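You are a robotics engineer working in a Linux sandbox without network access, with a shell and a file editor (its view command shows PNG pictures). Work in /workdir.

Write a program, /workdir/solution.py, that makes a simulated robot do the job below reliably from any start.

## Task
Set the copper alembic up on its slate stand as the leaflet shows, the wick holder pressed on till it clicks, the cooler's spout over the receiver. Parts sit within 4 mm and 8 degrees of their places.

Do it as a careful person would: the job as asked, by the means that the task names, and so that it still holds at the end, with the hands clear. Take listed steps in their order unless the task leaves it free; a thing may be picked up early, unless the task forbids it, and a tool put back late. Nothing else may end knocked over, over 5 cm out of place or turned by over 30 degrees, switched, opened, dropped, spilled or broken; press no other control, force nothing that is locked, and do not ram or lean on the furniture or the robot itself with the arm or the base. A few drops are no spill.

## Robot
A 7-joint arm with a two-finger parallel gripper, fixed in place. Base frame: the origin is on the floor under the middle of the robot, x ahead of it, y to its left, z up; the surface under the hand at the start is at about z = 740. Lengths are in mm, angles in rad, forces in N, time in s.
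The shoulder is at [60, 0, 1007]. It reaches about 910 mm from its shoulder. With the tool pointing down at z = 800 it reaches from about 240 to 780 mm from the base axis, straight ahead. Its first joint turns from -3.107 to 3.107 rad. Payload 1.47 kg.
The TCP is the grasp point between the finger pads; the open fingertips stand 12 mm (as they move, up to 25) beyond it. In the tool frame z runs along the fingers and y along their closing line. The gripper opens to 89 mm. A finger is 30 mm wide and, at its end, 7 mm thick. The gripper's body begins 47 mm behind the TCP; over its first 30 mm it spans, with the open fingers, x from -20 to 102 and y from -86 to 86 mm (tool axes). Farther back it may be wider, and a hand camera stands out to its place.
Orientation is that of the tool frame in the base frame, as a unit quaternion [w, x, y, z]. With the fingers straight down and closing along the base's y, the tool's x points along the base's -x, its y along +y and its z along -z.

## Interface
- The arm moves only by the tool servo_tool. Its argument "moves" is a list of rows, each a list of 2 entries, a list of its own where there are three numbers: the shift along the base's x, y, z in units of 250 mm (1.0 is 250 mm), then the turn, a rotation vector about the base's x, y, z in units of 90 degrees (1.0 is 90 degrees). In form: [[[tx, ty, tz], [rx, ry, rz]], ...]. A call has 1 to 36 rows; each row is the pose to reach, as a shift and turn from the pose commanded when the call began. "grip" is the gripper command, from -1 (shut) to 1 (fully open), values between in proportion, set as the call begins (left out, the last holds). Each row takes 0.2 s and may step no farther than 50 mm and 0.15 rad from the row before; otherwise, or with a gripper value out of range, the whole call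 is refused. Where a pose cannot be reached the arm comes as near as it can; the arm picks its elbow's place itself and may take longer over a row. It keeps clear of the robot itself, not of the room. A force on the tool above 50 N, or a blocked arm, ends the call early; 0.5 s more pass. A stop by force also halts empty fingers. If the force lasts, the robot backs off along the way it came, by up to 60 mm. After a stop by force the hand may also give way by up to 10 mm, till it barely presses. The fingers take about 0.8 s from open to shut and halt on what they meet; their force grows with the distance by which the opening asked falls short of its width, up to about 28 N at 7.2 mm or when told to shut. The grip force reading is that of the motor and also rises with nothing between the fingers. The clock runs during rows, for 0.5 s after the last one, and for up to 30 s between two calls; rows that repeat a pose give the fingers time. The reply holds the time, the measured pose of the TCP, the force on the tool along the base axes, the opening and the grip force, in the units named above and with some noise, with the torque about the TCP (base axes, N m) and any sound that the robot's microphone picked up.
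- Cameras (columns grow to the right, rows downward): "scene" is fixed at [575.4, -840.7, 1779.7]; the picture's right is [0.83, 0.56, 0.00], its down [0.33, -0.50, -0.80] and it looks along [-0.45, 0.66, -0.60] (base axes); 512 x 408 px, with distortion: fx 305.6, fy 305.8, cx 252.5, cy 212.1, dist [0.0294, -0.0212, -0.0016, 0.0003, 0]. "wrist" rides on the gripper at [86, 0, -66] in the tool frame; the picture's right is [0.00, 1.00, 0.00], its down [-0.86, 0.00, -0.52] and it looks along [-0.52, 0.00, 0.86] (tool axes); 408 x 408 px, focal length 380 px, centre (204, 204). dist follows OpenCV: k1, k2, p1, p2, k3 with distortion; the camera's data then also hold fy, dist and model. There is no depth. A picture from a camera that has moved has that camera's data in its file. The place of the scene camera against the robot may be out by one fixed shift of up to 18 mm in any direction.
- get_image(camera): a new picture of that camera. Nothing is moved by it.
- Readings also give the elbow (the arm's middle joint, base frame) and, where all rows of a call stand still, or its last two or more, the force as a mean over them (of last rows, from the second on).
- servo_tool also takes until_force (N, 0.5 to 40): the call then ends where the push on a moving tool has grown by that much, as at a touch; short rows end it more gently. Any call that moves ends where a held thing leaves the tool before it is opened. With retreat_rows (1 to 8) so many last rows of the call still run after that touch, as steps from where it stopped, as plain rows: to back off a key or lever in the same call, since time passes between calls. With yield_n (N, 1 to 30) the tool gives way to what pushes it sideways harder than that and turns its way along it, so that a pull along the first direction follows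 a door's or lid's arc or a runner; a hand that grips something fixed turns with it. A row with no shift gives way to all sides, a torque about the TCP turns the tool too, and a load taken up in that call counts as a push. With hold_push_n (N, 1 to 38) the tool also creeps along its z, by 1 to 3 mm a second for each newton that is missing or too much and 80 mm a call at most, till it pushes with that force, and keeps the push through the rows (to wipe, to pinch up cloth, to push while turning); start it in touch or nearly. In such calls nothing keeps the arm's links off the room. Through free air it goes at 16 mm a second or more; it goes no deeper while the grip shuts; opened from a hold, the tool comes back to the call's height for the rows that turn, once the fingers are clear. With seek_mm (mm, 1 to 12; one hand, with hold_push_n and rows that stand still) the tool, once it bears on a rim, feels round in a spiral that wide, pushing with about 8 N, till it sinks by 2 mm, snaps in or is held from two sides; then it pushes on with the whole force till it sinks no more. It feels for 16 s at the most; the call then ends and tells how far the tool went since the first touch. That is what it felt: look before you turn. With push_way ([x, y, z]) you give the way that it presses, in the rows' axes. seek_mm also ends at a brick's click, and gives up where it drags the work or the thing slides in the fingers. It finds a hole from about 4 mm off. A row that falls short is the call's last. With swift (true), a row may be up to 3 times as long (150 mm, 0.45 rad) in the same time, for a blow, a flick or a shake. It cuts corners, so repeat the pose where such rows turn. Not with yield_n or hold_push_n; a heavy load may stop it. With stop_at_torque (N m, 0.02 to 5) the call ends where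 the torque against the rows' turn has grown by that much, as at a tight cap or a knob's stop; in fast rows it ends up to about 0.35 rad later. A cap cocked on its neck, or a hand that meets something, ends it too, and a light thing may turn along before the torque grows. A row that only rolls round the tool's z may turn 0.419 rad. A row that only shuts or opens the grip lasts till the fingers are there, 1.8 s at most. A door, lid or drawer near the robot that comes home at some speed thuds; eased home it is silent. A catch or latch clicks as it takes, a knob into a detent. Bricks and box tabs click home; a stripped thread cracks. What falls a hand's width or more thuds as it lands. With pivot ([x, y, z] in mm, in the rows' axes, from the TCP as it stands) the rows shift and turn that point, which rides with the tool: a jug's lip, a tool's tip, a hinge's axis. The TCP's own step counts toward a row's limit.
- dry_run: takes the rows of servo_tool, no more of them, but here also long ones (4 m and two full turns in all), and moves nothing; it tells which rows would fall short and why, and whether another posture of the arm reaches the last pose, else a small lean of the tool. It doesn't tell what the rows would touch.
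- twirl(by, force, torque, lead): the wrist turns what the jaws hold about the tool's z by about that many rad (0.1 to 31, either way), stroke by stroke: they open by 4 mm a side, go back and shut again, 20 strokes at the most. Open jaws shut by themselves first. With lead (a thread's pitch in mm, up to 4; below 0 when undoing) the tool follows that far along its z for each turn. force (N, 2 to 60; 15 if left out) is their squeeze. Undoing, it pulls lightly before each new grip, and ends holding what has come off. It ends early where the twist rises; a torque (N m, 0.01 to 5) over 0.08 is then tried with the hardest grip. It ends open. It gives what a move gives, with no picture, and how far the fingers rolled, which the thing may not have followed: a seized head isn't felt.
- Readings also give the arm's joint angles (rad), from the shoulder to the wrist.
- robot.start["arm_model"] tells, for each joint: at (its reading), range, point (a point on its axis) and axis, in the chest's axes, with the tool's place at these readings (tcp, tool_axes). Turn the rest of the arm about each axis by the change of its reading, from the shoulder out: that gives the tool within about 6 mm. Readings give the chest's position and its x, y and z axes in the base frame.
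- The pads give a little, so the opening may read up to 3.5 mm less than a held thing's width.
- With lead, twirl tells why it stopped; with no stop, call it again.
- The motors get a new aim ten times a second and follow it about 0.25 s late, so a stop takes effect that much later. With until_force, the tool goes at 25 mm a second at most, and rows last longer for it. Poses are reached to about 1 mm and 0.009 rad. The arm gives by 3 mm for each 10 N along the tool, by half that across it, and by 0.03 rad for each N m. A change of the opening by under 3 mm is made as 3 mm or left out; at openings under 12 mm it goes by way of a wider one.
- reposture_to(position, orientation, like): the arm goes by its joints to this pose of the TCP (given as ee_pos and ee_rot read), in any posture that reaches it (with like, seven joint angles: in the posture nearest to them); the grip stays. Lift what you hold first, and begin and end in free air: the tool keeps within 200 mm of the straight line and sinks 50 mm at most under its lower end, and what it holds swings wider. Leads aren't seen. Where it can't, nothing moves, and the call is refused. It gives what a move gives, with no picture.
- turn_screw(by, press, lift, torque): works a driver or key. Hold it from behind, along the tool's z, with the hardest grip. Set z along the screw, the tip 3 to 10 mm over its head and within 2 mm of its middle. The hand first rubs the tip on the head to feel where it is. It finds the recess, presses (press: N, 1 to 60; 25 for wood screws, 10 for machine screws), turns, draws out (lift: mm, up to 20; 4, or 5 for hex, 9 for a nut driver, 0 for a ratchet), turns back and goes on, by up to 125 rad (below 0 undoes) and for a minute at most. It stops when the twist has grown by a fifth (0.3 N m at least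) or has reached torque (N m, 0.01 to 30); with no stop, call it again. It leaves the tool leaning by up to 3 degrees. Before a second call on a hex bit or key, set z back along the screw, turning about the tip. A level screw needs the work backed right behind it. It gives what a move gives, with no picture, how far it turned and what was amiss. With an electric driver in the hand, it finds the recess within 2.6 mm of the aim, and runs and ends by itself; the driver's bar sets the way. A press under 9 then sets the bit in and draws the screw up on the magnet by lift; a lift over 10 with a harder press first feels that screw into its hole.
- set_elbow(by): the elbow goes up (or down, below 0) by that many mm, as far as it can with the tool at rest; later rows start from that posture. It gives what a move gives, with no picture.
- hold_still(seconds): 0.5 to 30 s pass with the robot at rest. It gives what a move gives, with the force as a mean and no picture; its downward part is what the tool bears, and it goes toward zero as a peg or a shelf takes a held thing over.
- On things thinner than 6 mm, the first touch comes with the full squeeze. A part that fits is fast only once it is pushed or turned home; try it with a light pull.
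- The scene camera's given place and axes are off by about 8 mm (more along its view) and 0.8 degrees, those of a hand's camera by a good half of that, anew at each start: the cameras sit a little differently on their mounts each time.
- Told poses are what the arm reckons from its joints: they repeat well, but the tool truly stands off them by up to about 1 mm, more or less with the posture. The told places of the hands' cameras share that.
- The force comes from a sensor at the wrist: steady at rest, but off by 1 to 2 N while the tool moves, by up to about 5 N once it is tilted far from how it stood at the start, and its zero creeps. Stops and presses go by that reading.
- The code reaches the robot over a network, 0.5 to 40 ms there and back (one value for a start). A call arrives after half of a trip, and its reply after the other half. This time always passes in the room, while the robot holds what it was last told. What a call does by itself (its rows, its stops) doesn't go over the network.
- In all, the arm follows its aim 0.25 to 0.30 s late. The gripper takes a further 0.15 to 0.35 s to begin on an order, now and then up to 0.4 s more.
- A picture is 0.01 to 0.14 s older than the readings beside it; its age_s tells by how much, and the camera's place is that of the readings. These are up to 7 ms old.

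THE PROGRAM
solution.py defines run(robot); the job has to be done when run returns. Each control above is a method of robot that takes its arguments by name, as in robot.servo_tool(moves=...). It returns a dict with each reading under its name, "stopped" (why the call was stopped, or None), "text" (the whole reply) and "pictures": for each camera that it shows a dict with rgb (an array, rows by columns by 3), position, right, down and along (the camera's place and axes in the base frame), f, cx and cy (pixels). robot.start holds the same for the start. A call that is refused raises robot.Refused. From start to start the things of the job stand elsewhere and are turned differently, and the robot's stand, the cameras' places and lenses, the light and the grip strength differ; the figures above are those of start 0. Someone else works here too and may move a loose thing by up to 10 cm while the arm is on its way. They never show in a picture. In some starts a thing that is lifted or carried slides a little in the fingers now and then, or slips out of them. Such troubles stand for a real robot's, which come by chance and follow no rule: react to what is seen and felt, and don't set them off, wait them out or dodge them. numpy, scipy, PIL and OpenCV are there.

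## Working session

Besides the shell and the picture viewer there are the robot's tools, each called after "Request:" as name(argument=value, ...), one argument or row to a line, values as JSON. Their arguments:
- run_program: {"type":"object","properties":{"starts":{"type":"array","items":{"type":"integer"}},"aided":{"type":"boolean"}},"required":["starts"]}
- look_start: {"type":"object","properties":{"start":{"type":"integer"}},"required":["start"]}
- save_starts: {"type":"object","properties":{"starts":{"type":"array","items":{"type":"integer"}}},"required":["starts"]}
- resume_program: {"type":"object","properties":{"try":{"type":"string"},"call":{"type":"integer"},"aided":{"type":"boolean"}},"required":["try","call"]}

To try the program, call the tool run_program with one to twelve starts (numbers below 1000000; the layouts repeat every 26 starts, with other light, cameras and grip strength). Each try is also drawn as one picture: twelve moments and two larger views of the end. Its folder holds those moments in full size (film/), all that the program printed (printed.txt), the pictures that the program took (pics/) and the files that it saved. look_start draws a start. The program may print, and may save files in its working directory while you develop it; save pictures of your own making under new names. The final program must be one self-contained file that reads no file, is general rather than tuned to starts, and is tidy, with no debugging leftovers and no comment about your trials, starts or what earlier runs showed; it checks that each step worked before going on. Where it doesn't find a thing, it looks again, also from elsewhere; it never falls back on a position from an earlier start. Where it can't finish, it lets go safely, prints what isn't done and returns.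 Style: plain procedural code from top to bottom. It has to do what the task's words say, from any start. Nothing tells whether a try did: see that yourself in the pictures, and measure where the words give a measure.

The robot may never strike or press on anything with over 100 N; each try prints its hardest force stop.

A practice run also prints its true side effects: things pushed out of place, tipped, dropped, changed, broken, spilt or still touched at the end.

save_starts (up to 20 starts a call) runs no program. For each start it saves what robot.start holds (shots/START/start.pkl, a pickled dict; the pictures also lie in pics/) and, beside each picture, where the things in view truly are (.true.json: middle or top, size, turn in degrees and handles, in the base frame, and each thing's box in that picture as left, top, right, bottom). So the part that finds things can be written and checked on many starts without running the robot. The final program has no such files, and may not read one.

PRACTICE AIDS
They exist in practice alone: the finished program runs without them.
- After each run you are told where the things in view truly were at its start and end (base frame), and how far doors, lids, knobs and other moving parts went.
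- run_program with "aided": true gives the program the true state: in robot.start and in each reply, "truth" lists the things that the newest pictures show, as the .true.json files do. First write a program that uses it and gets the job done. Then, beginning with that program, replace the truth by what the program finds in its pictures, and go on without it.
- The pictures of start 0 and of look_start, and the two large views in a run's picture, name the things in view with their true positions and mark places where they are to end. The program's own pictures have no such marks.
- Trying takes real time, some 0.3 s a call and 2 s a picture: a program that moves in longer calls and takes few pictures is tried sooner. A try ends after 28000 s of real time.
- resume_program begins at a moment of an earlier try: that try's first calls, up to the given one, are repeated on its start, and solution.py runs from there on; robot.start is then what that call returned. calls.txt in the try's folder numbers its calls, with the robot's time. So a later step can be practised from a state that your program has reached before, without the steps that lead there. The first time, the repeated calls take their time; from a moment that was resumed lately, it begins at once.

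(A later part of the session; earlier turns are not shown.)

```bash
cd /workdir && cat src/10_head.py src/20_shapes.py src/25_models.py
```

```text
"""Sets the copper alembic up on its slate stand, part by part, in the order of the leaflet.

Everything is found with the wrist camera by fitting the parts' known shapes to the edges in
its pictures. Lengths are in mm; poses are 4 x 4 matrices in the base frame.
"""
import functools
from types import SimpleNamespace

import cv2
import numpy as np
from scipy import ndimage
from scipy.spatial import cKDTree
from scipy.spatial.transform import Rotation

UP = np.array([0.0, 0.0, 1.0])
TABLE_Z = 740.0
BOARD_THICKNESS = 12.0
FULL_OPENING = 88.8
MAST = np.array([-100.0, 167.0])
STRAIGHT_ELBOW = 0.6
STANDOFF = 55.0
HOVER = 24.0
BODY_MARGIN = 3.0
GIVE = np.array([0.15, 0.15, 0.3])
LIKELY = 0.65
COLOURS = ["copper", "brass", "bluish", "busy", "black"]

job = SimpleNamespace()


class Trouble(Exception):
    """A step did not work out; the message says which."""


class Slipped(Trouble):
    """The fingers have lost the part."""


# ---------------------------------------------------------------- poses

def unit(v):
    return v / (np.linalg.norm(v, axis=-1, keepdims=True) + 1e-12)


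def pose(place=(0, 0, 0), turn=(0, 0, 0)):
    """Pose, or stack of poses, from places and rotation vectors."""
    place, turn = np.broadcast_arrays(np.asarray(place, float), np.asarray(turn, float))
    T = np.zeros(place.shape[:-1] + (4, 4))
    T[..., :3, :3] = Rotation.from_rotvec(turn.reshape(-1, 3).copy()).as_matrix().reshape(T[..., :3, :3].shape)
    T[..., :3, 3] = place
    T[..., 3, 3] = 1
    return T


def carry(T, points):
    """Points of a frame, expressed in the frame that T is given in."""
    points = np.asarray(points, float)
    moved = points @ np.swapaxes(T[..., :3, :3], -1, -2)
    return moved + (T[..., :3, 3] if points.ndim == 1 or T.ndim == 2 else T[..., None, :3, 3])


def shifted(T, by):
    T = T.copy()
    T[..., :3, 3] += by
    return T


def nudged(T, step, pivot):
    """T shifted by step[:3] and turned by step[3:] about the pivot."""
    return pose(pivot + step[:3], step[3:]) @ shifted(T, -pivot)


def turn_between(A, B):
    """Rotation vector, in base axes, that takes pose A's axes to B's."""
    return Rotation.from_matrix(B[..., :3, :3] @ np.swapaxes(A[..., :3, :3], -1, -2)).as_rotvec()


def angle_between(a, b):
    return np.arccos(np.clip((unit(a) * unit(b)).sum(-1), -1, 1))


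def tilt_of(T):
    return np.degrees(angle_between(T[..., :3, 2], UP))


def heading_of(T):
    return np.arctan2(T[..., 1, 0], T[..., 0, 0])


def leaning(lean, heading):
    """Rotation vectors that tip the vertical by lean toward the compass direction heading."""
    lean, heading = np.broadcast_arrays(lean, heading)
    return np.stack([-np.sin(heading) * lean, np.cos(heading) * lean, 0.0 * lean], -1)


def spins(count):
    """Turns about the z axis, evenly spread round the circle."""
    return pose(turn=np.arange(count)[:, None] * 2 * np.pi / count * UP)


def combinations(*ranges):
    return [a.ravel() for a in np.meshgrid(*ranges, indexing="ij")]


# ---------------------------------------------------------------- shapes

def piece(kind, **fields):
    empty = np.zeros((0, 3))
    blank = dict(clear=False, skin=None, crease=empty, crease_way=empty, crease_normal=empty)
    return SimpleNamespace(kind=kind, **{**blank, **fields})


def gap_map(section):
    """Distance from a turned piece, its hollows filled, by radius and height in half millimetres."""
    filled = np.maximum.accumulate(section[:, ::-1], axis=1)[:, ::-1]
    filled = np.pad(filled, ((160, 160), (0, 160))) > 0
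    return (ndimage.distance_transform_edt(~filled) - ndimage.distance_transform_edt(filled))[::2, ::2] / 4


def turned(outline, at=(0, 0, 0), clear=False):
    """A lathe-turned piece. Its outline runs (radius, height) outward from the foot, up and back in;
    a word in it names the material from there on. A clear piece hides nothing."""
    corners, materials = [], []
    for entry in outline:
        if isinstance(entry, str):
            material = entry
        else:
            corners.append(entry)
            materials.append(material)
    corners, materials = np.array(corners, float), np.array(materials[1:])
    ways = np.diff(corners, axis=0)
    normals = unit(ways[:, ::-1] * [1, -1])
    sharp = (angle_between(normals[:-1], normals[1:]) > 0.55) | (materials[:-1] != materials[1:])
    blend = np.r_[normals[:1], unit(normals[:-1] + normals[1:]), normals[-1:]]
    is_crease = np.r_[True, sharp, True]
    rows, smooth = [], []
    for i, way in enumerate(ways):
        count = int(np.ceil(np.linalg.norm(way) / 2.2))
        share = (np.arange(count)[:, None] + 0.5) / count
        first, last = (normals[i] if is_crease[j] else blend[j] for j in (i, i + 1))
        rows.append(np.c_[corners[i] + share * way, unit(first + share * (last - first))])
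        smooth += [True] * (count - 1) + [not is_crease[i + 1]]
    rows = np.concatenate(rows)

    def spun(flat, count):
        turn = np.arange(count) * 2 * np.pi / count
        r, z = np.broadcast_arrays(flat[..., :1], flat[..., 1:] + 0 * turn)
        return np.stack([r * np.cos(turn), r * np.sin(turn), z], -1)

    circles = [(corners[i], blend[i], max(16, int(2.2 * corners[i, 0])))
               for i in np.flatnonzero(is_crease & (corners[:, 0] > 1))]
    section = np.zeros((int(corners[:, 1].max() * 4) + 3, int(corners[:, 0].max() * 4) + 3), np.uint8)
    cv2.fillPoly(section, [np.rint(corners * 4).astype(np.int32)], 1)
    around = 48 if corners[:, 0].max() > 12 else 24
    return piece("turned", at=np.array(at, float), corners=corners, section=section, materials=materials, clear=clear,
                 gaps=gap_map(section), skin=spun(rows[:, :2], around) + at, skin_normal=spun(rows[:, 2:], around),
                 smooth=np.array(smooth[:-1]),
                 crease=np.concatenate([spun(c, n) for c, _, n in circles]) + at,
                 crease_way=np.concatenate([np.cross(UP, spun(np.array([1.0, 0]), n)) for _, _, n in circles]),
                 crease_normal=np.concatenate([spun(b, n) for _, b, n in circles]))


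def tube(material, radius, path):
    """A thin tube along a path of (x, z) points."""
    path = np.array(path, float)
    run = np.r_[0, np.cumsum(np.linalg.norm(np.diff(path, axis=0), axis=1))]
    at = np.linspace(1, run[-1] - 1, int(run[-1] / 2))
    centres = np.c_[np.interp(at, run, path[:, 0]), 0 * at, np.interp(at, run, path[:, 1])]
    across = np.cross(unit(np.gradient(centres, axis=0)), [0, 1, 0])
    turn = np.arange(16)[:, None] * np.pi / 8
    normals = across[:, None] * np.cos(turn) + np.sin(turn) * [0, 1, 0]
    return piece("tube", centres=centres, radius=radius, skin=centres[:, None] + radius * normals, skin_normal=normals,
                 smooth=np.zeros(len(at) - 1, bool), material=material, tree=cKDTree(centres))


def slab(low, high):
    """A box, seen by its top and bottom edges."""
    low, high = np.array(low, float), np.array(high, float)
    points, ways, normals = [], [], []
    for long, side, level in zip(*combinations([0, 1], [0, 1], [0, 1])):
        line = np.tile([low, high][level], (int((high - low)[long] / 5), 1))
        line[:, long] = np.linspace(low[long] + 3, high[long] - 3, len(line))
        line[:, 1 - long] = [low, high][side][1 - long]
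        points.append(line)
        ways.append(0 * line + np.eye(3)[long])
        normals.append(0 * line + unit(np.eye(3)[1 - long] * (2 * side - 1) + UP))
    return piece("slab", low=low, high=high, crease=np.concatenate(points), crease_way=np.concatenate(ways),
                 crease_normal=np.concatenate(normals))


def surface_dots(shape, count):
    """Evenly spread dots on the outside of a piece, its mouths capped: places, normals, materials, area of each."""
    if shape.kind == "tube":
        rows = np.linspace(0, len(shape.skin) - 1, count // 2).astype(int)
        columns = 7 * np.arange(len(rows)) % 16
        area = 4 * np.pi * shape.radius * len(shape.skin) / len(rows)
        return shape.skin[rows, columns], shape.skin_normal[rows, columns], [shape.material] * len(rows), area
    heights = shape.corners[:, 1]
    last = heights.argmax()
    first = np.flatnonzero(heights[:last] == heights.min())[-1]
    corners = np.r_[[[0, heights.min()]], shape.corners[first:last + 1], [[0, heights.max()]]]
    materials = shape.materials[np.clip(np.arange(first - 1, last + 1), 0, last - 1)]
    fine = np.linspace(0, len(corners) - 1, 50 * (len(corners) - 1) + 1)
    r, z = (np.interp(fine, np.arange(len(corners)), corners[:, k]) for k in (0, 1))
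    areas = np.cumsum(np.pi * (r[1:] + r[:-1]) * np.hypot(np.diff(r), np.diff(z)))
    at = np.searchsorted(areas, (np.arange(count) + 0.5) / count * areas[-1])
    turn = np.arange(count) * 2.39996
    outward = np.c_[np.cos(turn), np.sin(turn), 0 * turn]
    normals = unit(outward * np.diff(z)[at, None] - UP * np.diff(r)[at, None])
    return shape.at + outward * r[at, None] + UP * z[at, None], normals, materials[at // 50], areas[-1] / count


def model(*pieces, **fields):
    """A rigid thing made of pieces, with dots on its surface and the ball that holds it."""
    dots, normals, materials, areas = [], [], [], []
    for shape in pieces:
        if shape.kind == "slab":
            found = np.stack(combinations(*zip(shape.low, shape.high)), 1), np.zeros((8, 3)), ["plain"] * 8, 0.0
        else:
            found = surface_dots(shape, 260 if shape is pieces[0] else 50)
        for collected, new in zip((dots, normals, materials), found):
            collected.append(new)
        areas += [found[3]] * len(found[0])
    dots = np.concatenate(dots)
    middle = UP * (dots[:, 2].min() + dots[:, 2].max()) / 2
    looks = ["busy" if m in ("steel", "glass") else m for m in np.concatenate(materials)]
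    colours = np.array([COLOURS.index(look) if look in COLOURS else -1 for look in looks])
    return SimpleNamespace(pieces=pieces, dots=dots, normals=np.concatenate(normals), areas=np.array(areas),
                           colours=colours, colour=np.bincount(colours + 1, minlength=2)[1:].argmax(), middle=middle,
                           size=np.linalg.norm(dots - middle, axis=1).max() + 1, **fields)


def gap_to(shape, points):
    """Distance of points (model frame) from a piece; below zero inside it."""
    if shape.kind == "slab":
        over = np.maximum(shape.low - points, points - shape.high)
        return np.linalg.norm(np.maximum(over, 0), axis=1) + np.minimum(over.max(1), 0)
    if shape.kind == "tube":
        return shape.tree.query(points)[0] - shape.radius
    local = points - shape.at
    cell = np.c_[2 * local[:, 2] + 80.5, 2 * np.hypot(local[:, 0], local[:, 1]) + 0.5]
    within = np.clip(cell, 0, np.array(shape.gaps.shape) - 1)
    return shape.gaps[tuple(within.astype(int).T)] + np.abs(cell - within).max(1) / 3


def is_inside(shape, points):
    if shape.kind == "slab":
        return ((points > shape.low) & (points < shape.high)).all(-1)
    local = points - shape.at
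    rows, columns = shape.section.shape
    r = np.minimum(np.hypot(local[..., 0], local[..., 1]) * 4 + 0.5, columns - 1).astype(int)
    z = np.clip(local[..., 2] * 4 + 0.5, -1, rows - 1).astype(int)
    return shape.section[z, r] > 0


def is_hidden(thing, points, eye):
    """Which points (model frame) the model's own solid hides from the eye."""
    hidden = np.zeros(len(points), bool)
    rays = unit(eye - points)
    for shape in thing.pieces:
        if shape.kind == "tube" or shape.clear:
            continue
        if shape.kind == "slab":
            centre, size = (shape.low + shape.high) / 2, np.linalg.norm(shape.high - shape.low) / 2
            steps = np.array([1.5, 4, 9, 20, 45])
        else:
            radius, height = shape.corners.max(0)
            foot = shape.corners[:, 1].min()
            centre, size = shape.at + UP * (height + foot) / 2, np.hypot(radius, (height - foot) / 2)
            steps = np.arange(0, 2 * size, 1.4)
        nearest = ((centre - points) * rays).sum(1)
        miss = np.linalg.norm(centre - points - nearest[:, None] * rays, axis=1)
        test = np.flatnonzero((miss < size) & (nearest > -size) & ~hidden)
        begin = np.maximum(nearest[test] - size, 0)[:, None]
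        samples = points[test, None] + (begin + steps)[..., None] * rays[test, None]
        hidden[test] = is_inside(shape, samples).any(1)
    return hidden


def visible_edges(thing, eye):
    """Points on the creases and outlines that the eye (model frame) sees, each with the normal
    of the plane through the eye that touches the edge there."""
    points, planes, normals = [], [], []
    for shape in thing.pieces:
        across = unit(np.cross(shape.crease_way, shape.crease - eye))
        points.append(shape.crease)
        planes.append(across * np.where((across * shape.crease_normal).sum(1, keepdims=True) < 0, -1, 1))
        normals.append(shape.crease_normal)
        if shape.skin is None:
            continue
        facing = ((eye - shape.skin) * shape.skin_normal).sum(2)
        for axis in (0, 1):
            beside = np.roll(facing, -1, axis)
            flips = facing * beside < 0
            if axis == 0:
                flips &= np.r_[shape.smooth, False][:, None]
            i, j = np.nonzero(flips)
            k, m = (i + 1, j) if axis == 0 else (i, (j + 1) % facing.shape[1])
            share = (facing[i, j] / (facing[i, j] - beside[i, j]))[:, None]
            normal = unit(shape.skin_normal[i, j] * (1 - share) + shape.skin_normal[k, m] * share)
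            points.append(shape.skin[i, j] * (1 - share) + shape.skin[k, m] * share)
            planes.append(normal)
            normals.append(normal)
    points, planes, normals = (np.concatenate(a) for a in (points, planes, normals))
    seen = ~is_hidden(thing, points + 0.5 * normals, eye)
    return points[seen], planes[seen]


# ---------------------------------------------------------------- the kit

SLATE = 17.5


def ring(inner, outer, top, chamfer, along):
    return turned(["brass", (inner, SLATE), (outer, SLATE), (outer, top), (inner + chamfer, top),
                   (inner, top - chamfer), (inner, SLATE)], (along, 0, 0))


def pipe_end(along, level):
    return turned(["brass", (0, 0), (3, 0), (4, 1.5), (4, 13), (6.9, 13), (6.9, 18.3), (4.8, 18.3)], (along, 0, level))


def post(along, top):
    return turned(["wood", (0, 0), (10.9, 0), (10.9, top), (0, top)], (along, 95, 0))


STAND = model(
    slab((-139.6, -54.6, 1), (139.6, 54.6, SLATE)),
    ring(21, 24.6, 24, 1.2, -85), ring(29.5, 34.1, 27, 2, -85), ring(19.2, 22.6, 26, 1.2, 105),
    turned(["brass", (0, SLATE), (22, SLATE), (22, 23.8), (10.9, 23.8), (10.9, 80.3), (34, 80.3), (34, 99), (31.8, 99),
            (29.7, 97), (29.7, 85.3), (0, 85.3)], (45, 0, 0)))
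BOARD = model(slab((-340, -150, -12), (340, 130, 0)))
WICK_REST = turned(["wood", (7.8, 0), (14, 0), (14, 12), (7.8, 12), (7.8, 0)], (-100, -105, 0))
POSTS = model(post(-60, 86.3), post(70, 16.3), WICK_REST)
PIPE_ON_BOARD = pose([5, 95, 3.3])
LEAFLET = model(slab((-210, 0, -40), (210, 297, 0)))
LEAFLET_SLOPE = np.radians(63)

# The parts, in the leaflet's order. A part's origin is the middle of its foot; zones are the stretches
# (radius, from height, to height) where the fingers may take it; it rests on a base at the given place,
# which it enters by depth.
PARTS = {
    "burner": model(
        turned(["bluish", (0, 0), (20, 0), (20, 18), (11, 24), "glass", (11, 32), (7.7, 32), (7.5, 24)], clear=True),
        turned(["bluish", (0, 2), (18, 2), (18, 14.5), (0, 14.5)]),
        zones=[(20, 1, 18), (11, 24, 32)], base="stand", place=(-85, 0, SLATE), depth=7),
    "wick holder": model(
        turned(["brass", (0, 0), (6, 0), (7, 1), (7, 6.5), (11, 6.5), (11, 15), (10, 16), (3, 16), "cotton", (3, 23),
                (0, 23)]),
        zones=[(11, 6.5, 15)], base="burner", place=(0, 0, 25.5), depth=6.5),
    "stove": model(
        turned(["black", (26, 0), (28.5, 0), (28.5, 64), (27.2, 64), (25.8, 62.5), (26, 0)]),
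        zones=[(28.5, 2, 64)], base="stand", place=(-85, 0, SLATE), depth=10),
    "boiler": model(
        turned(["copper", (0, 0), (23.5, 0), (25, 1.6), (25, 6), (31, 6), (37.2, 14), (40.3, 22), (41.9, 30),
                (41.6, 38), (39.7, 46), (35.5, 54), (29.2, 60), (22.9, 64.2), (22.9, 82), (22.2, 82), (20.5, 80.3),
                (20.5, 64), (0, 64)]),
        zones=[(23, 64.5, 82)], base="stove", place=(0, 0, 58), depth=6),
    "column": model(
        turned(["copper", (0, 0), (18.1, 0), (19.5, 1.4), (19.5, 10), "brass", (24.9, 10), (24.9, 14), (22.9, 14),
                "copper", (22.9, 58), (21.8, 58), (20.3, 56.5), (20.3, 22), (0, 22)]),
        zones=[(23, 14.5, 58)], base="boiler", place=(0, 0, 72), depth=10),
    "herb insert": model(
        turned(["steel", (0, 0), (18.1, 0), (19.1, 1), (19.1, 22.1), (18, 22.1), "bluish", (18, 23.3), (2.4, 23.3),
                "steel", (2.4, 40), (6.5, 40), (6.5, 51), (5.5, 52), (0, 52)]),
        zones=[(6.5, 40, 51.5), (19, 1, 22)], base="column", place=(0, 0, 22), depth=36),
    "dome": model(
        turned(["copper", (0, 30), (16.7, 22), (16.7, 0), (18.3, 0), (19.7, 1.4), (19.7, 9), (22.9, 9), (27.1, 15),
                (28.1, 21), (28.1, 27), (25.7, 33), (21.7, 39), (15.3, 45), (10.2, 49), (8.1, 51.8), "brass",
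                (8.1, 65.9), (6.6, 65.9), (4.6, 63.9), (4.6, 51.8), (0, 51.8)]),
        zones=[(8, 52, 66), (28, 19, 28)], base="column", place=(0, 0, 49), depth=9),
    "receiver": model(
        turned(["glass", (0, 0), (18.1, 0), (18.1, 20.1), "bluish", (18.1, 32), "glass", (18.1, 50), (15.5, 50),
                (15.5, 3), (0, 3)]),
        zones=[(18, 2, 50)], base="stand", place=(105, 0, SLATE), depth=9),
    "cooler": model(
        turned(["copper", (0, 0), (28, 0), (29, 1), (29, 74), (27.5, 74), (26.1, 72.5), (26.1, 4.2), (0, 4.2)]),
        tube("brass", 2.8, [(29, 9.5), (52, 7.2), (57.7, 2.7)]),
        zones=[(29, 25, 74)], base="stand", place=(45, 0, 85.3), depth=14),
    "coil": model(
        turned(["copper", (0, 0), (23.5, 0), (24.5, 1), (24.5, 4.1), (24.3, 7), (24.3, 58), (23.3, 60), (21.3, 61),
                (18.3, 58), (4.9, 58), (4.9, 82.2), "brass", (8.1, 82.2), (8.1, 104.1), (6.6, 104.1), (4.6, 102.1),
                (4.6, 88), (0, 88)]),
        zones=[(8, 82.5, 104)], base="cooler", place=(0, 0, 4.2), depth=70),
    "pipe": model(
        tube("copper", 4.8, [(-65, 88), (-65, 105.3), (-62, 113.6), (-53.1, 117.6), (-30.3, 117.6), (58, 66.6),
                             (62.9, 61), (65, 55), (65, 18)]),
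        pipe_end(-65, 70), pipe_end(65, 0),
        zones=[], base="coil", place=(-65, 0, 91), depth=13),
}
SPOUT = model(PARTS["cooler"].pieces[1])
THINGS = {"stand": STAND, "board": BOARD, "posts": POSTS, "leaflet": LEAFLET, **PARTS}
KEYED = ("cooler", "pipe")
COVERS = {"burner": "stove", "wick holder": "stove", "herb insert": "dome"}
SHUTS_IN = {"stove": 48.5, "dome": 25}
ROUND_PARTS = [name for name in PARTS if name != "pipe"]
LOOKALIKES = [("copper", ["boiler", "column", "dome", "cooler", "coil"]), ("black", ["stove"]),
              ("bluish", ["burner", "herb insert", "receiver"]), ("brass", ["wick holder"]), ("busy", ROUND_PARTS)]
```

```bash
cd /workdir && cat src/30_see.py src/35_find.py
```

```text
# ---------------------------------------------------------------- pictures

def told_pose(picture):
    axes = np.c_[picture["right"], picture["down"], picture["along"]]
    return pose(picture["position"], Rotation.from_matrix(axes).as_rotvec())


def make_view(picture):
    """A wrist picture with its colour gradients and the pose that the tool had."""
    rgb = picture["rgb"].astype(np.float32) / 255
    tool = told_pose(picture) @ np.linalg.inv(job.mount)
    tool[:3, 3] = job.tool[:3, 3]
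    mix = np.array([[0.33, 0.33, 0.33], [2.0, -2.0, 0], [0.75, 0.75, -1.5]], np.float32)
    channels = cv2.GaussianBlur(rgb @ mix.T, (0, 0), 0.7)
    level = cv2.GaussianBlur(channels[..., 0], (0, 0), 4)[..., None] + 0.08
    view = SimpleNamespace(rgb=rgb, f=picture["f"], middle=np.array([picture["cx"], picture["cy"]]) - 0.5,
                           across=cv2.Scharr(channels, -1, 1, 0) / (32 * level),
                           downward=cv2.Scharr(channels, -1, 0, 1) / (32 * level),
                           tool=tool, opening=job.opening)
    view.open = open_pixels(view)
    return view


def camera_of(view):
    return view.tool @ job.mount @ job.mount_error


def project(view, points):
    """Pixel places and depths of points."""
    camera = camera_of(view)
    local = (points - camera[:3, 3]) @ camera[:3, :3]
    depth = np.maximum(local[..., 2], 1)
    return view.middle + view.f * local[..., :2] / depth[..., None], depth


def sample(image, pixels):
    flat = pixels.reshape(-1, 2).astype(np.float32)
    padded = np.resize(flat, (len(flat) // 512 + 1, 512, 2)) if len(flat) else np.zeros((1, 1, 2), np.float32)
    values = cv2.remap(image, padded, None, cv2.INTER_LINEAR)
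    return values.reshape((-1,) + image.shape[2:])[:len(flat)].reshape(pixels.shape[:-1] + image.shape[2:])


def open_pixels(view):
    """1 where the picture shows the room, 0 on the fingers and along its border."""
    mask = np.zeros(view.rgb.shape[:2], np.uint8)
    mask[3:-3, 3:-3] = 1
    tip, half = fingertip(view.opening), view.opening / 2
    for side in (-1, 1):
        for thick, ahead, behind in ((8, 1, 14), (15, -11, 60)):
            corners = np.stack(combinations([-17, 17], side * np.array([half - 1.2, half + thick]),
                                            [tip + ahead, tip - behind]), 1)
            pixels = project(view, carry(view.tool, corners))[0]
            cv2.fillConvexPoly(mask, cv2.convexHull(np.rint(pixels).astype(np.int32)), 0)
    return mask


def edge_strength(across, downward, nx, ny):
    """From 0 to 1, how clearly the colour gradients show an edge with the normal (nx, ny)."""
    crossing, lengthwise = across * nx + downward * ny, across * ny - downward * nx
    crossing, lengthwise = (np.sqrt(np.einsum("...c,...c->...", g, g)) for g in (crossing, lengthwise))
    strength = np.maximum(crossing - 0.7 * lengthwise, 0)
    return strength / (strength + 0.06)


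def edge_evidence(thing, T, view, others, reach, most=260):
    """For the model's edge points in a view: the edge strength along each point's normal, in half
    pixels up to reach either way, and how many pixels a shift of each point moves its edge."""
    camera = camera_of(view)
    eye = camera[:3, 3]
    points, planes = visible_edges(thing, carry(np.linalg.inv(T), eye))
    every = np.linspace(0, len(points) - 1, min(most, len(points))).astype(int)
    points, planes = carry(T, points[every]), planes[every] @ T[:3, :3].T
    pixels, depth = project(view, points)
    keep = sample(view.open, pixels) > 0
    for other, at in others:
        back = np.linalg.inv(at)
        keep[keep] = ~is_hidden(other, carry(back, points[keep] + 0.7 * planes[keep]), carry(back, eye))
    points, planes, pixels, depth = points[keep], planes[keep], pixels[keep], depth[keep]
    flat = planes @ camera[:3, :2]
    normals = unit(flat)
    probes = pixels[:, None] + np.arange(-2 * reach, 2 * reach + 1)[:, None] / 2 * normals[:, None]
    nx, ny = (normals[:, None, k, None].astype(np.float32) for k in (0, 1))
    strength = edge_strength(sample(view.across, probes), sample(view.downward, probes), nx, ny)
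    gain = planes * (view.f / depth / np.linalg.norm(flat, axis=1))[:, None]
    return SimpleNamespace(points=points, gain=gain, strength=strength, pixels=pixels, normals=normals)


def rigid_gain(evidence, pivot):
    """Pixels by which each edge moves for a small shift and turn about the pivot."""
    return np.c_[evidence.gain, np.cross(evidence.points - pivot, evidence.gain)]


def nearest_peaks(strength, spread):
    """Offset in pixels and strength of the likeliest edge along each normal."""
    middle = strength.shape[1] // 2
    before, here, after = strength[:, :-2], strength[:, 1:-1], strength[:, 2:]
    offsets = (np.arange(1, 2 * middle) - middle) / 2
    merit = here * ((here >= before) & (here > after)) * np.exp(-0.5 * (offsets / spread) ** 2)
    rows, best = np.arange(len(here)), merit.argmax(1)
    a, b, c = before[rows, best], here[rows, best], after[rows, best]
    return offsets[best] + np.clip((c - a) / (2 * np.maximum(2 * b - a - c, 1e-6)), -0.5, 0.5) / 2, merit[rows, best]


def best_guess(strength, gain, spread, start):
    """The step, within about spread of start, that lays the edges on the strongest gradients."""
    random = np.random.default_rng(0)
    middle = strength.shape[1] // 2
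    rows = np.arange(len(strength))[:, None] * strength.shape[1]
    mean, covariance = start, np.diag(spread ** 2)
    for blur in (4.0, 3.0, 2.0, 1.5, 1.0, 0.7):
        soft = cv2.GaussianBlur(strength, (0, 0), sigmaX=blur, sigmaY=0.01)
        soft -= soft.mean(1, keepdims=True)
        soft[:, [0, -1]] = 0
        steps = random.multivariate_normal(mean, covariance, 300, method="eigh")
        steps[0] = mean
        columns = np.clip(2 * gain @ steps.T + middle + 0.5, 0, 2 * middle).astype(int)
        merit = soft.ravel()[rows + columns].mean(0) - 0.002 * (((steps - start) / spread) ** 2).sum(1)
        elite = steps[np.argsort(-merit)[:25]]
        mean, covariance = elite[:8].mean(0), 1.2 * np.cov(elite.T) + np.diag((0.04 * spread) ** 2)
    return mean


def least_squares(strength, gain, spread, start, width):
    """The step that best lays the edges on their nearest peaks, held loosely to start."""
    offsets, merit = nearest_peaks(strength, width)
    step = np.zeros(len(spread))
    for _ in range(4):
        weights = merit / (1 + ((offsets - gain @ step) / (0.45 * width)) ** 2) ** 2 * 0.5
        step = np.linalg.solve(gain.T @ (gain * weights[:, None]) + np.diag(spread ** -2.0),
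                               gain.T @ (weights * offsets) + start / spread ** 2)
    return step


def edge_support(strength):
    """How much stronger the gradient is on the model's edges than beside them."""
    middle = strength.shape[1] // 2
    if len(strength) < 15:
        return 0.0
    return float((strength[:, middle - 1:middle + 2].max(1) - 0.6 * strength.mean(1)).mean())


def fit(thing, T, views, spread, others=(), axes=None, about=None, rounds=(10, 6, -2, -1.5, -1.2)):
    """Fits a model's pose to the edges in the views. The pose may change by about spread (three
    shifts, three turns, along the given axes and about the given point of the model). A round is a search
    so many pixels wide or, when negative, a fine adjustment. Returns the pose and its edge support."""
    about = thing.middle if about is None else about
    start, spread = T, np.maximum(np.array(spread, float), 1e-5)
    basis = np.kron(np.eye(2), np.eye(3) if axes is None else axes)
    for k, width in enumerate(rounds):
        pivot = carry(T, about)
        evidence = [edge_evidence(thing, T, view, others, max(width, 4), 140 if width > 0 else 320) for view in views]
        strength = np.concatenate([e.strength for e in evidence])
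        if len(strength) < 15:
            return T, 0.0
        gain = np.concatenate([rigid_gain(e, pivot) for e in evidence]) @ basis
        if width > 0:
            step = best_guess(strength, gain, spread * (1 if k == 0 else 0.5), np.zeros(6))
        else:
            home = np.r_[carry(start, about) - pivot, turn_between(T, start)] @ basis
            step = least_squares(strength, gain, spread, home, -width)
        T = nudged(T, basis @ step, pivot)
    return T, edge_support(np.concatenate([edge_evidence(thing, T, view, others, 4).strength for view in views]))


def calibrate(sightings, rounds):
    """Fits the camera's seat on the hand together with the poses of things that stood still, each given as
    (model, pose, views, spread). Returns their poses."""
    poses = [T for _, T, _, _ in sightings]
    spread = np.maximum(np.concatenate([[4, 4, 9, 0.008, 0.008, 0.008]] + [s[3] for s in sightings]), 1e-4)
    for k, width in enumerate(rounds):
        strength, gain, home = [], [], np.zeros(len(spread))
        for n, (thing, start, views, _) in enumerate(sightings):
            pivot, own = carry(poses[n], thing.middle), slice(6 * n + 6, 6 * n + 12)
            home[own] = np.r_[carry(start, thing.middle) - pivot, turn_between(poses[n], start)]
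            for view in views:
                evidence = edge_evidence(thing, poses[n], view, (), max(width, 4), 150 if width > 0 else 500)
                camera = camera_of(view)
                rows = np.zeros((len(evidence.points), len(spread)))
                rows[:, :6] = -rigid_gain(evidence, camera[:3, 3]) @ np.kron(np.eye(2), camera[:3, :3])
                rows[:, own] = rigid_gain(evidence, pivot)
                strength.append(evidence.strength)
                gain.append(rows)
        strength, gain = np.concatenate(strength), np.concatenate(gain)
        if width > 0:
            step = best_guess(strength, gain, spread * 0.7 ** k, 0 * home)
        else:
            home[:6] = -np.r_[job.mount_error[:3, 3], turn_between(np.eye(4), job.mount_error)]
            step = least_squares(strength, gain, spread, home, -width)
        job.mount_error = job.mount_error @ pose(step[:3], step[3:6])
        poses = [nudged(T, step[6 * n + 6:6 * n + 12], carry(T, sightings[n][0].middle)) for n, T in enumerate(poses)]
    return poses
# ---------------------------------------------------------------- finding things

def others_than(*names):
    """The things, as (model, pose), whose places are known."""
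    return [(THINGS[name], T) for name, T in job.poses.items() if name not in names]


def hiders(name):
    """The known things that may stand between the camera and the named one."""
    return others_than(name, "board", "leaflet")


def soft_step(value, width):
    return np.clip(value / width, -1, 1)


def colour_maps(view):
    """For each of COLOURS, from -1 to 1, how much each pixel looks like it; the slate counts as grey."""
    rgb = cv2.GaussianBlur(view.rgb, (0, 0), 0.6)
    level = np.log(rgb / job.slate_colour + 0.12)
    red, yellow, light = level[..., 0] - level[..., 1], level[..., 1] - level[..., 2], level.mean(2)
    coppery = red - 0.45 * yellow
    busy = cv2.GaussianBlur(np.sqrt((view.across ** 2 + view.downward ** 2).sum(2)), (0, 0), 2)
    busy = cv2.morphologyEx(busy - np.median(busy), cv2.MORPH_CLOSE, np.ones((13, 13), np.uint8))
    busy = cv2.morphologyEx(busy, cv2.MORPH_OPEN, np.ones((9, 9), np.uint8))
    glare = np.where(rgb[..., 1] > 0.92, 0, -1)
    maps = [np.maximum(glare, np.minimum(soft_step(coppery - 0.12, 0.06), soft_step(red - 0.27, 0.06))),
            np.maximum(glare, np.minimum(soft_step(0.2 - coppery, 0.06), soft_step(yellow - 0.5, 0.08))),
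            soft_step(-yellow - 0.03, 0.17).clip(-0.4),
            soft_step(busy - 0.045, 0.03).clip(-0.5) / 2,
            np.minimum(soft_step(-0.4 - light, 0.15), soft_step(0.4 - red, 0.06)).clip(-0.4)]
    return (np.stack(maps, -1) * view.open[..., None]).astype(np.float16)


def edge_maps(view):
    """For eight directions of the edge normal: how much stronger such an edge is near each pixel than around it."""
    maps = []
    for turn in np.arange(8) * np.pi / 8:
        strength = edge_strength(view.across, view.downward, float(np.cos(turn)), float(np.sin(turn))) * view.open
        maps.append(cv2.GaussianBlur(strength, (0, 0), 1.3) - 0.7 * cv2.GaussianBlur(strength, (0, 0), 6))
    return np.stack(maps, -1).astype(np.float16)


def fill_hull(mask, view, points):
    pixels, depth = project(view, points.reshape(-1, 3))
    if depth.min() > 20:
        cv2.fillConvexPoly(mask, cv2.convexHull(np.rint(pixels).astype(np.int32)), 1)


def blank_out(views, things):
    """Takes the pixels that the things explain out of the views' colour maps."""
    for view in views:
        covered, slate = np.zeros((2,) + view.open.shape, np.uint8)
        for thing, T in things:
            pixel, depth = project(view, carry(T, thing.middle))
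            if np.abs(pixel - view.middle).max() > 260 + 1.5 * view.f * thing.size / depth or thing is BOARD:
                continue
            for shape in thing.pieces:
                if shape.kind == "slab":
                    corners = carry(T, np.stack(combinations(*zip(shape.low - 2, shape.high + 2)), 1))
                    fill_hull(slate if thing is STAND else covered, view, corners)
                    continue
                for row in range(0, len(shape.skin) - 1, 3):
                    fill_hull(covered, view, carry(T, shape.skin[row:row + 4]))
        view.colours[cv2.dilate(covered, np.ones((3, 3), np.uint8)) > 0] = 0
        bluish = view.colours[..., COLOURS.index("bluish")]
        bluish[(slate > 0) & (bluish > 0) & (bluish < 0.95)] = 0


def looked_up(maps, view, points, channels):
    pixels = np.clip(project(view, points)[0] + 0.5, 0, len(maps) - 1).astype(int)
    return maps[pixels[..., 1], pixels[..., 0], channels].astype(np.float32)


def colour_match(thing, poses, views, every=1):
    """For each pose: the area over which the thing's colours are seen where it would show them, less the
    area where they are not, as a share of its usual area."""
    used = np.flatnonzero(thing.colours >= 0)[::every]
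    colours = thing.colours[used]
    weights = thing.areas[used] * np.where(colours == thing.colour, 1, 2)
    dots = carry(poses, thing.dots[used])
    area, looks = np.zeros((2, len(poses)))
    for view in views:
        toward = unit(camera_of(view)[:3, 3] - carry(poses, thing.middle))
        facing = np.maximum(np.einsum("hi,hij->hj", toward, poses[:, :3, :3]) @ thing.normals[used].T, 0) * weights
        values = looked_up(view.colours, view, dots, colours)
        area += (facing * values).sum(1)
        looks += 0.3 + 0.7 * (values != 0).mean(1)
    return 4 * area / (looks * weights.sum())


@functools.cache
def outline_table(name):
    """A round part's edge points and their normals, as seen from 31 angles off its axis."""
    thing = model(*(shape for shape in PARTS[name].pieces if shape.kind == "turned"))
    table = []
    for angle in np.linspace(0.02, np.pi - 0.02, 31):
        edges = np.hstack(visible_edges(thing, thing.middle + 330 * np.array([np.sin(angle), 0, np.cos(angle)])))
        table.append(edges[np.linspace(0, len(edges) - 1, 70).astype(int)])
    return np.array(table)


def edge_match(name, poses, views):
    """For each pose: how well a round part's edges lie on edges of the views."""
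    total = np.zeros(len(poses))
    for view in views:
        camera = camera_of(view)
        toward = np.einsum("hi,hij->hj", unit(camera[:3, 3] - carry(poses, PARTS[name].middle)), poses[:, :3, :3])
        edges = outline_table(name)[np.rint(np.arccos(toward[:, 2]) * 30 / np.pi).astype(int)]
        facing = poses @ pose(turn=np.arctan2(toward[:, 1], toward[:, 0])[:, None] * UP)
        normals = edges[..., 3:] @ (np.swapaxes(facing[:, :3, :3], 1, 2) @ camera[:3, :2])
        ways = np.rint(np.arctan2(normals[..., 1], normals[..., 0]) * 8 / np.pi).astype(int) % 8
        total += looked_up(view.edges, view, carry(facing, edges[..., :3]), ways).mean(1)
    return total / len(views)


def outline_contrast(thing, poses, views, margin):
    """For each pose: how much paler the pictures are just inside the top outline of a slab than just outside."""
    shape = thing.pieces[0]
    top = np.flatnonzero((shape.crease[:, 2] == shape.high[2]) & (shape.crease[:, 1] < 150))
    top = top[::len(top) // 28]
    outward = margin * unit(shape.crease_normal[top] * [1, 1, 0])
    inner, outer = carry(poses, shape.crease[top] - outward), carry(poses, shape.crease[top] + outward)
    total, count = np.zeros((2, len(poses)))
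    for view in views:
        light = np.log(cv2.GaussianBlur(view.rgb, (0, 0), 1) + 0.03) @ np.array([1, -1, 1], np.float32)
        light = cv2.morphologyEx(light, cv2.MORPH_CLOSE, np.ones((5, 5), np.uint8))
        light[view.open == 0] = np.nan
        step = looked_up(light[..., None], view, inner, 0) - looked_up(light[..., None], view, outer, 0)
        total += np.nansum(step.clip(-0.25, 0.25), 1) / 0.25
        count += np.isfinite(step).sum(1)
    return total / (count + 6 * np.sqrt(len(views)))


def find_slab(thing, poses, views, shade):
    """Of the poses and their neighbours, the one where a slab stands out most, darker (shade -1) or
    lighter (1) than what is round it; and how clearly it does, up to 1."""
    for margin in (14, 8, 4):
        contrast = shade * np.concatenate([outline_contrast(thing, some, views, margin)
                                           for some in np.array_split(poses, 1 + len(poses) // 5000)])
        best = poses[contrast.argmax()]
        x, y, turn = combinations(*[np.linspace(-margin, margin, 9)] * 3)
        poses = pose(best[:3, 3] + np.c_[x, y, 0 * x], turn[:, None] / thing.size * UP) @ shifted(best, -best[:3, 3])
    return best, contrast.max()


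def ground_under(points):
    """Height of the table, the board, the slate or its rings under the points."""
    height = np.full(points.shape[:-1], job.table)
    for name in ("board", "stand"):
        local, shape = carry(np.linalg.inv(job.poses[name]), points)[..., :2], THINGS[name].pieces[0]
        height[((local > shape.low[:2]) & (local < shape.high[:2])).all(-1)] = job.poses[name][2, 3] + shape.high[2]
    on_slate = height > job.poses["stand"][2, 3] + 1
    for shape in STAND.pieces[1:4]:
        radius, (outer, top) = np.linalg.norm(local[on_slate] - shape.at[:2], axis=-1), shape.corners.max(0)
        height[on_slate] += (top - SLATE) * ((radius > shape.corners[0, 0]) & (radius < outer))
    return height


def resting_poses(thing, guesses):
    """Poses on the ground from rows of: x and y of the middle, lift, and two components of the lean."""
    poses = pose(guesses[:, :3] * [1, 1, 0], np.c_[guesses[:, 3:], 0 * guesses[:, 0]]) @ pose(-thing.middle)
    dots = carry(poses, thing.dots[:260:3])
    return shifted(poses, ((ground_under(dots) - dots[..., 2]).max(1) + guesses[:, 2])[:, None] * UP)


def views_of(point, views, margin, most):
    """The nearest views that show the point well inside their open pixels, slanted ones first."""
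    ranked = []
    for view in views:
        pixels, depth = project(view, point + margin * np.r_[np.eye(3), -np.eye(3)])
        share = sample(view.open, pixels).mean()
        steep = angle_between(camera_of(view)[:3, 3] - point, UP) < 0.3
        if share > 0.6 and depth.min() > 30:
            ranked.append((depth.mean() / share ** 2 * (1 + 0.4 * steep), len(ranked), view))
    return [view for _, _, view in sorted(ranked)[:most]]


def colour_spots(colour, views, centre, reach):
    """Places on the table, within reach of the centre, where the views agree on a patch of the colour."""
    x, y = np.meshgrid(np.arange(-540, 541, 5.0), np.arange(-225, 341, 5.0))
    ground = carry(job.poses["board"], np.c_[x.ravel(), y.ravel(), 0 * x.ravel()])
    ground[:, 2] = ground_under(ground)
    votes, seen = np.zeros((2, 2, len(ground)))
    for view in views:
        maps = view.colours.astype(np.float32)
        found = cv2.medianBlur(maps[..., COLOURS.index(colour)].clip(0), 3)
        found = cv2.dilate(found, np.ones((11, 11), np.uint8)) if colour == "bluish" else found
        found = np.sqrt(cv2.GaussianBlur(found, (0, 0), 6))
        clear = cv2.GaussianBlur(np.abs(maps).max(2), (0, 0), 6)
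        for k, height in enumerate((12, 28)):
            pixels = project(view, ground + height * UP)[0]
            votes[k] += sample(found, pixels)
            seen[k] += sample(clear, pixels)
    share = (votes / (seen + 1)).max(0).reshape(x.shape)
    share = cv2.GaussianBlur(share, (0, 0), 2) - cv2.GaussianBlur(share, (0, 0), 12)
    peaks = np.flatnonzero((share == ndimage.maximum_filter(share, 9)) & (share > 0.04))
    peaks = peaks[np.linalg.norm((ground[peaks] - centre)[:, :2], axis=1) < reach]
    peaks = peaks[distance_to(ground[peaks] + 20 * UP, others_than()) > 3]
    return ground[peaks[np.argsort(-share.ravel()[peaks])][:8]]


def likely_poses(name, spot, views):
    """Up to four differently turned resting poses near the spot that match the views best."""
    thing = PARTS[name]
    leans = [(0, 0)] + [(lean, heading) for lean, count in ((26, 7), (58, 10), (90, 14), (118, 10))
                        for heading in np.arange(count) * 360 / count]
    leans = leaning(*np.radians(leans).T)[:, :2]
    i, x, y = combinations(np.arange(len(leans)), *[np.linspace(-1, 1, 5) * min(0.6 * thing.size, 20)] * 2)
    guesses = np.c_[spot[0] + x, spot[1] + y, 0 * x, leans[i]].reshape(len(leans), -1, 5)
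    match = colour_match(thing, resting_poses(thing, guesses.reshape(-1, 5)), views, 3).reshape(len(leans), -1)
    if match.max() < 0.06:
        return []
    guesses, match = guesses[np.arange(len(leans)), match.argmax(1)], match.max(1)
    guesses, random = guesses[np.r_[0, 0, 1 + np.argsort(-match[1:])]], np.random.default_rng(0)
    for scale, kept in ((1.2, 30), (1.0, 24), (0.7, 14), (0.5, 10), (0.35, 8), (0.2, 8)):
        guesses = guesses[:kept]
        tries = guesses[:, None] + random.normal(size=(kept, 36, 5)) * [4.5, 4.5, 1, 0.15, 0.15] * scale
        tries[:, 0], tries[:2, :, 3:] = guesses, 0
        poses = resting_poses(thing, tries.reshape(-1, 5))
        match = edge_match(name, poses, views) + 0.2 * colour_match(thing, poses, views, 3).clip(max=0.9)
        match = match.reshape(kept, -1) - 0.001 * tries[..., 2] ** 2 - (np.hypot(tries[..., 3], tries[..., 4]) > 2.4)
        order = np.r_[0, 1, 2 + np.argsort(-match[2:].max(1))]
        guesses, match = tries[order, match.argmax(1)[order]], match.max(1)[order]
    match[:2] *= 1.2
    chosen = []
    for T in resting_poses(thing, guesses[np.argsort(-match)][:(match > 0.7 * match.max()).sum()]):
        if all(angle_between(T[:3, 2], other[:3, 2]) > 0.15 for other in chosen):
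            chosen.append(T)
    return chosen[:4]


def judge(name, T, views, spread, **options):
    """Fits a part's pose from T; returns it with its merit, which is about 1 where the part truly is."""
    thing = THINGS[name]
    T, support = fit(thing, T, views, spread, hiders(name), **options)
    return T, 2 * support + 0.25 * min(colour_match(thing, T[None], views)[0], 0.9)


def with_spout_found(T, views):
    """The cooler's pose turned about its axis to where the pictures show the spout."""
    poses = T @ spins(120)
    return poses[colour_match(SPOUT, poses, views).argmax()]


def has_room(name, T):
    """Whether a part can be at the pose without reaching into a known thing."""
    return (distance_to(carry(T, PARTS[name].dots), others_than(name)) < -4).mean() < 0.04


def offer(name, T, views):
    """(merit, name, pose) for a loose part near the pose T; one that stands upright is the likelier."""
    upright = tilt_of(T) < 0.5
    lean = 0 if upright else 0.08
    spread = [2.5, 2.5, 2, lean, lean, 0.1 * (name == "cooler")]
    T, merit = judge(name, T, views, spread, axes=T[:3, :3], rounds=(7, -2, -1.5, -1.2))
    return merit + 0.05 * upright, name, T


def offers_at(spot, names, views):
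    """(merit, name, pose) for those of the parts that may be at the spot."""
    views = views_of(spot + 20 * UP, views, 28, 4)
    offers = []
    for name in names if len(views) > 1 else ():
        for T in likely_poses(name, spot, views):
            offers.append(offer(name, with_spout_found(T, views) if name == "cooler" else T, views))
    return offers


def paint(views):
    """Works out the views' colour and edge maps, less what the known things explain."""
    for view in views:
        view.colours, view.edges = colour_maps(view), edge_maps(view)
    blank_out(views, others_than())


def find_parts(names, views, centre, reach):
    """Searches the views for the named parts around a centre pose and notes the poses of those it finds."""
    for name in names:
        job.poses.pop(name, None)
    paint(views)
    tried, offers = [], []
    for enough in (0.85, 0.75, LIKELY):
        for colour, group in LOOKALIKES[:4 if enough > 0.8 else 5]:
            wanted = [name for name in group if name in names and name not in job.poses]
            for spot in colour_spots(colour, views, centre, reach) if wanted else ():
                new = [n for n in wanted if all(m != n or np.linalg.norm(spot - old) > 8 for m, old in tried)]
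                tried += [(name, spot) for name in new]
                offers += offers_at(spot, new, views)
            for merit, name, T in sorted(offers, key=lambda offer: -offer[0]):
                if merit >= enough and name not in job.poses and has_room(name, T):
                    job.poses[name] = T
                    blank_out(views, [(PARTS[name], T)])
```

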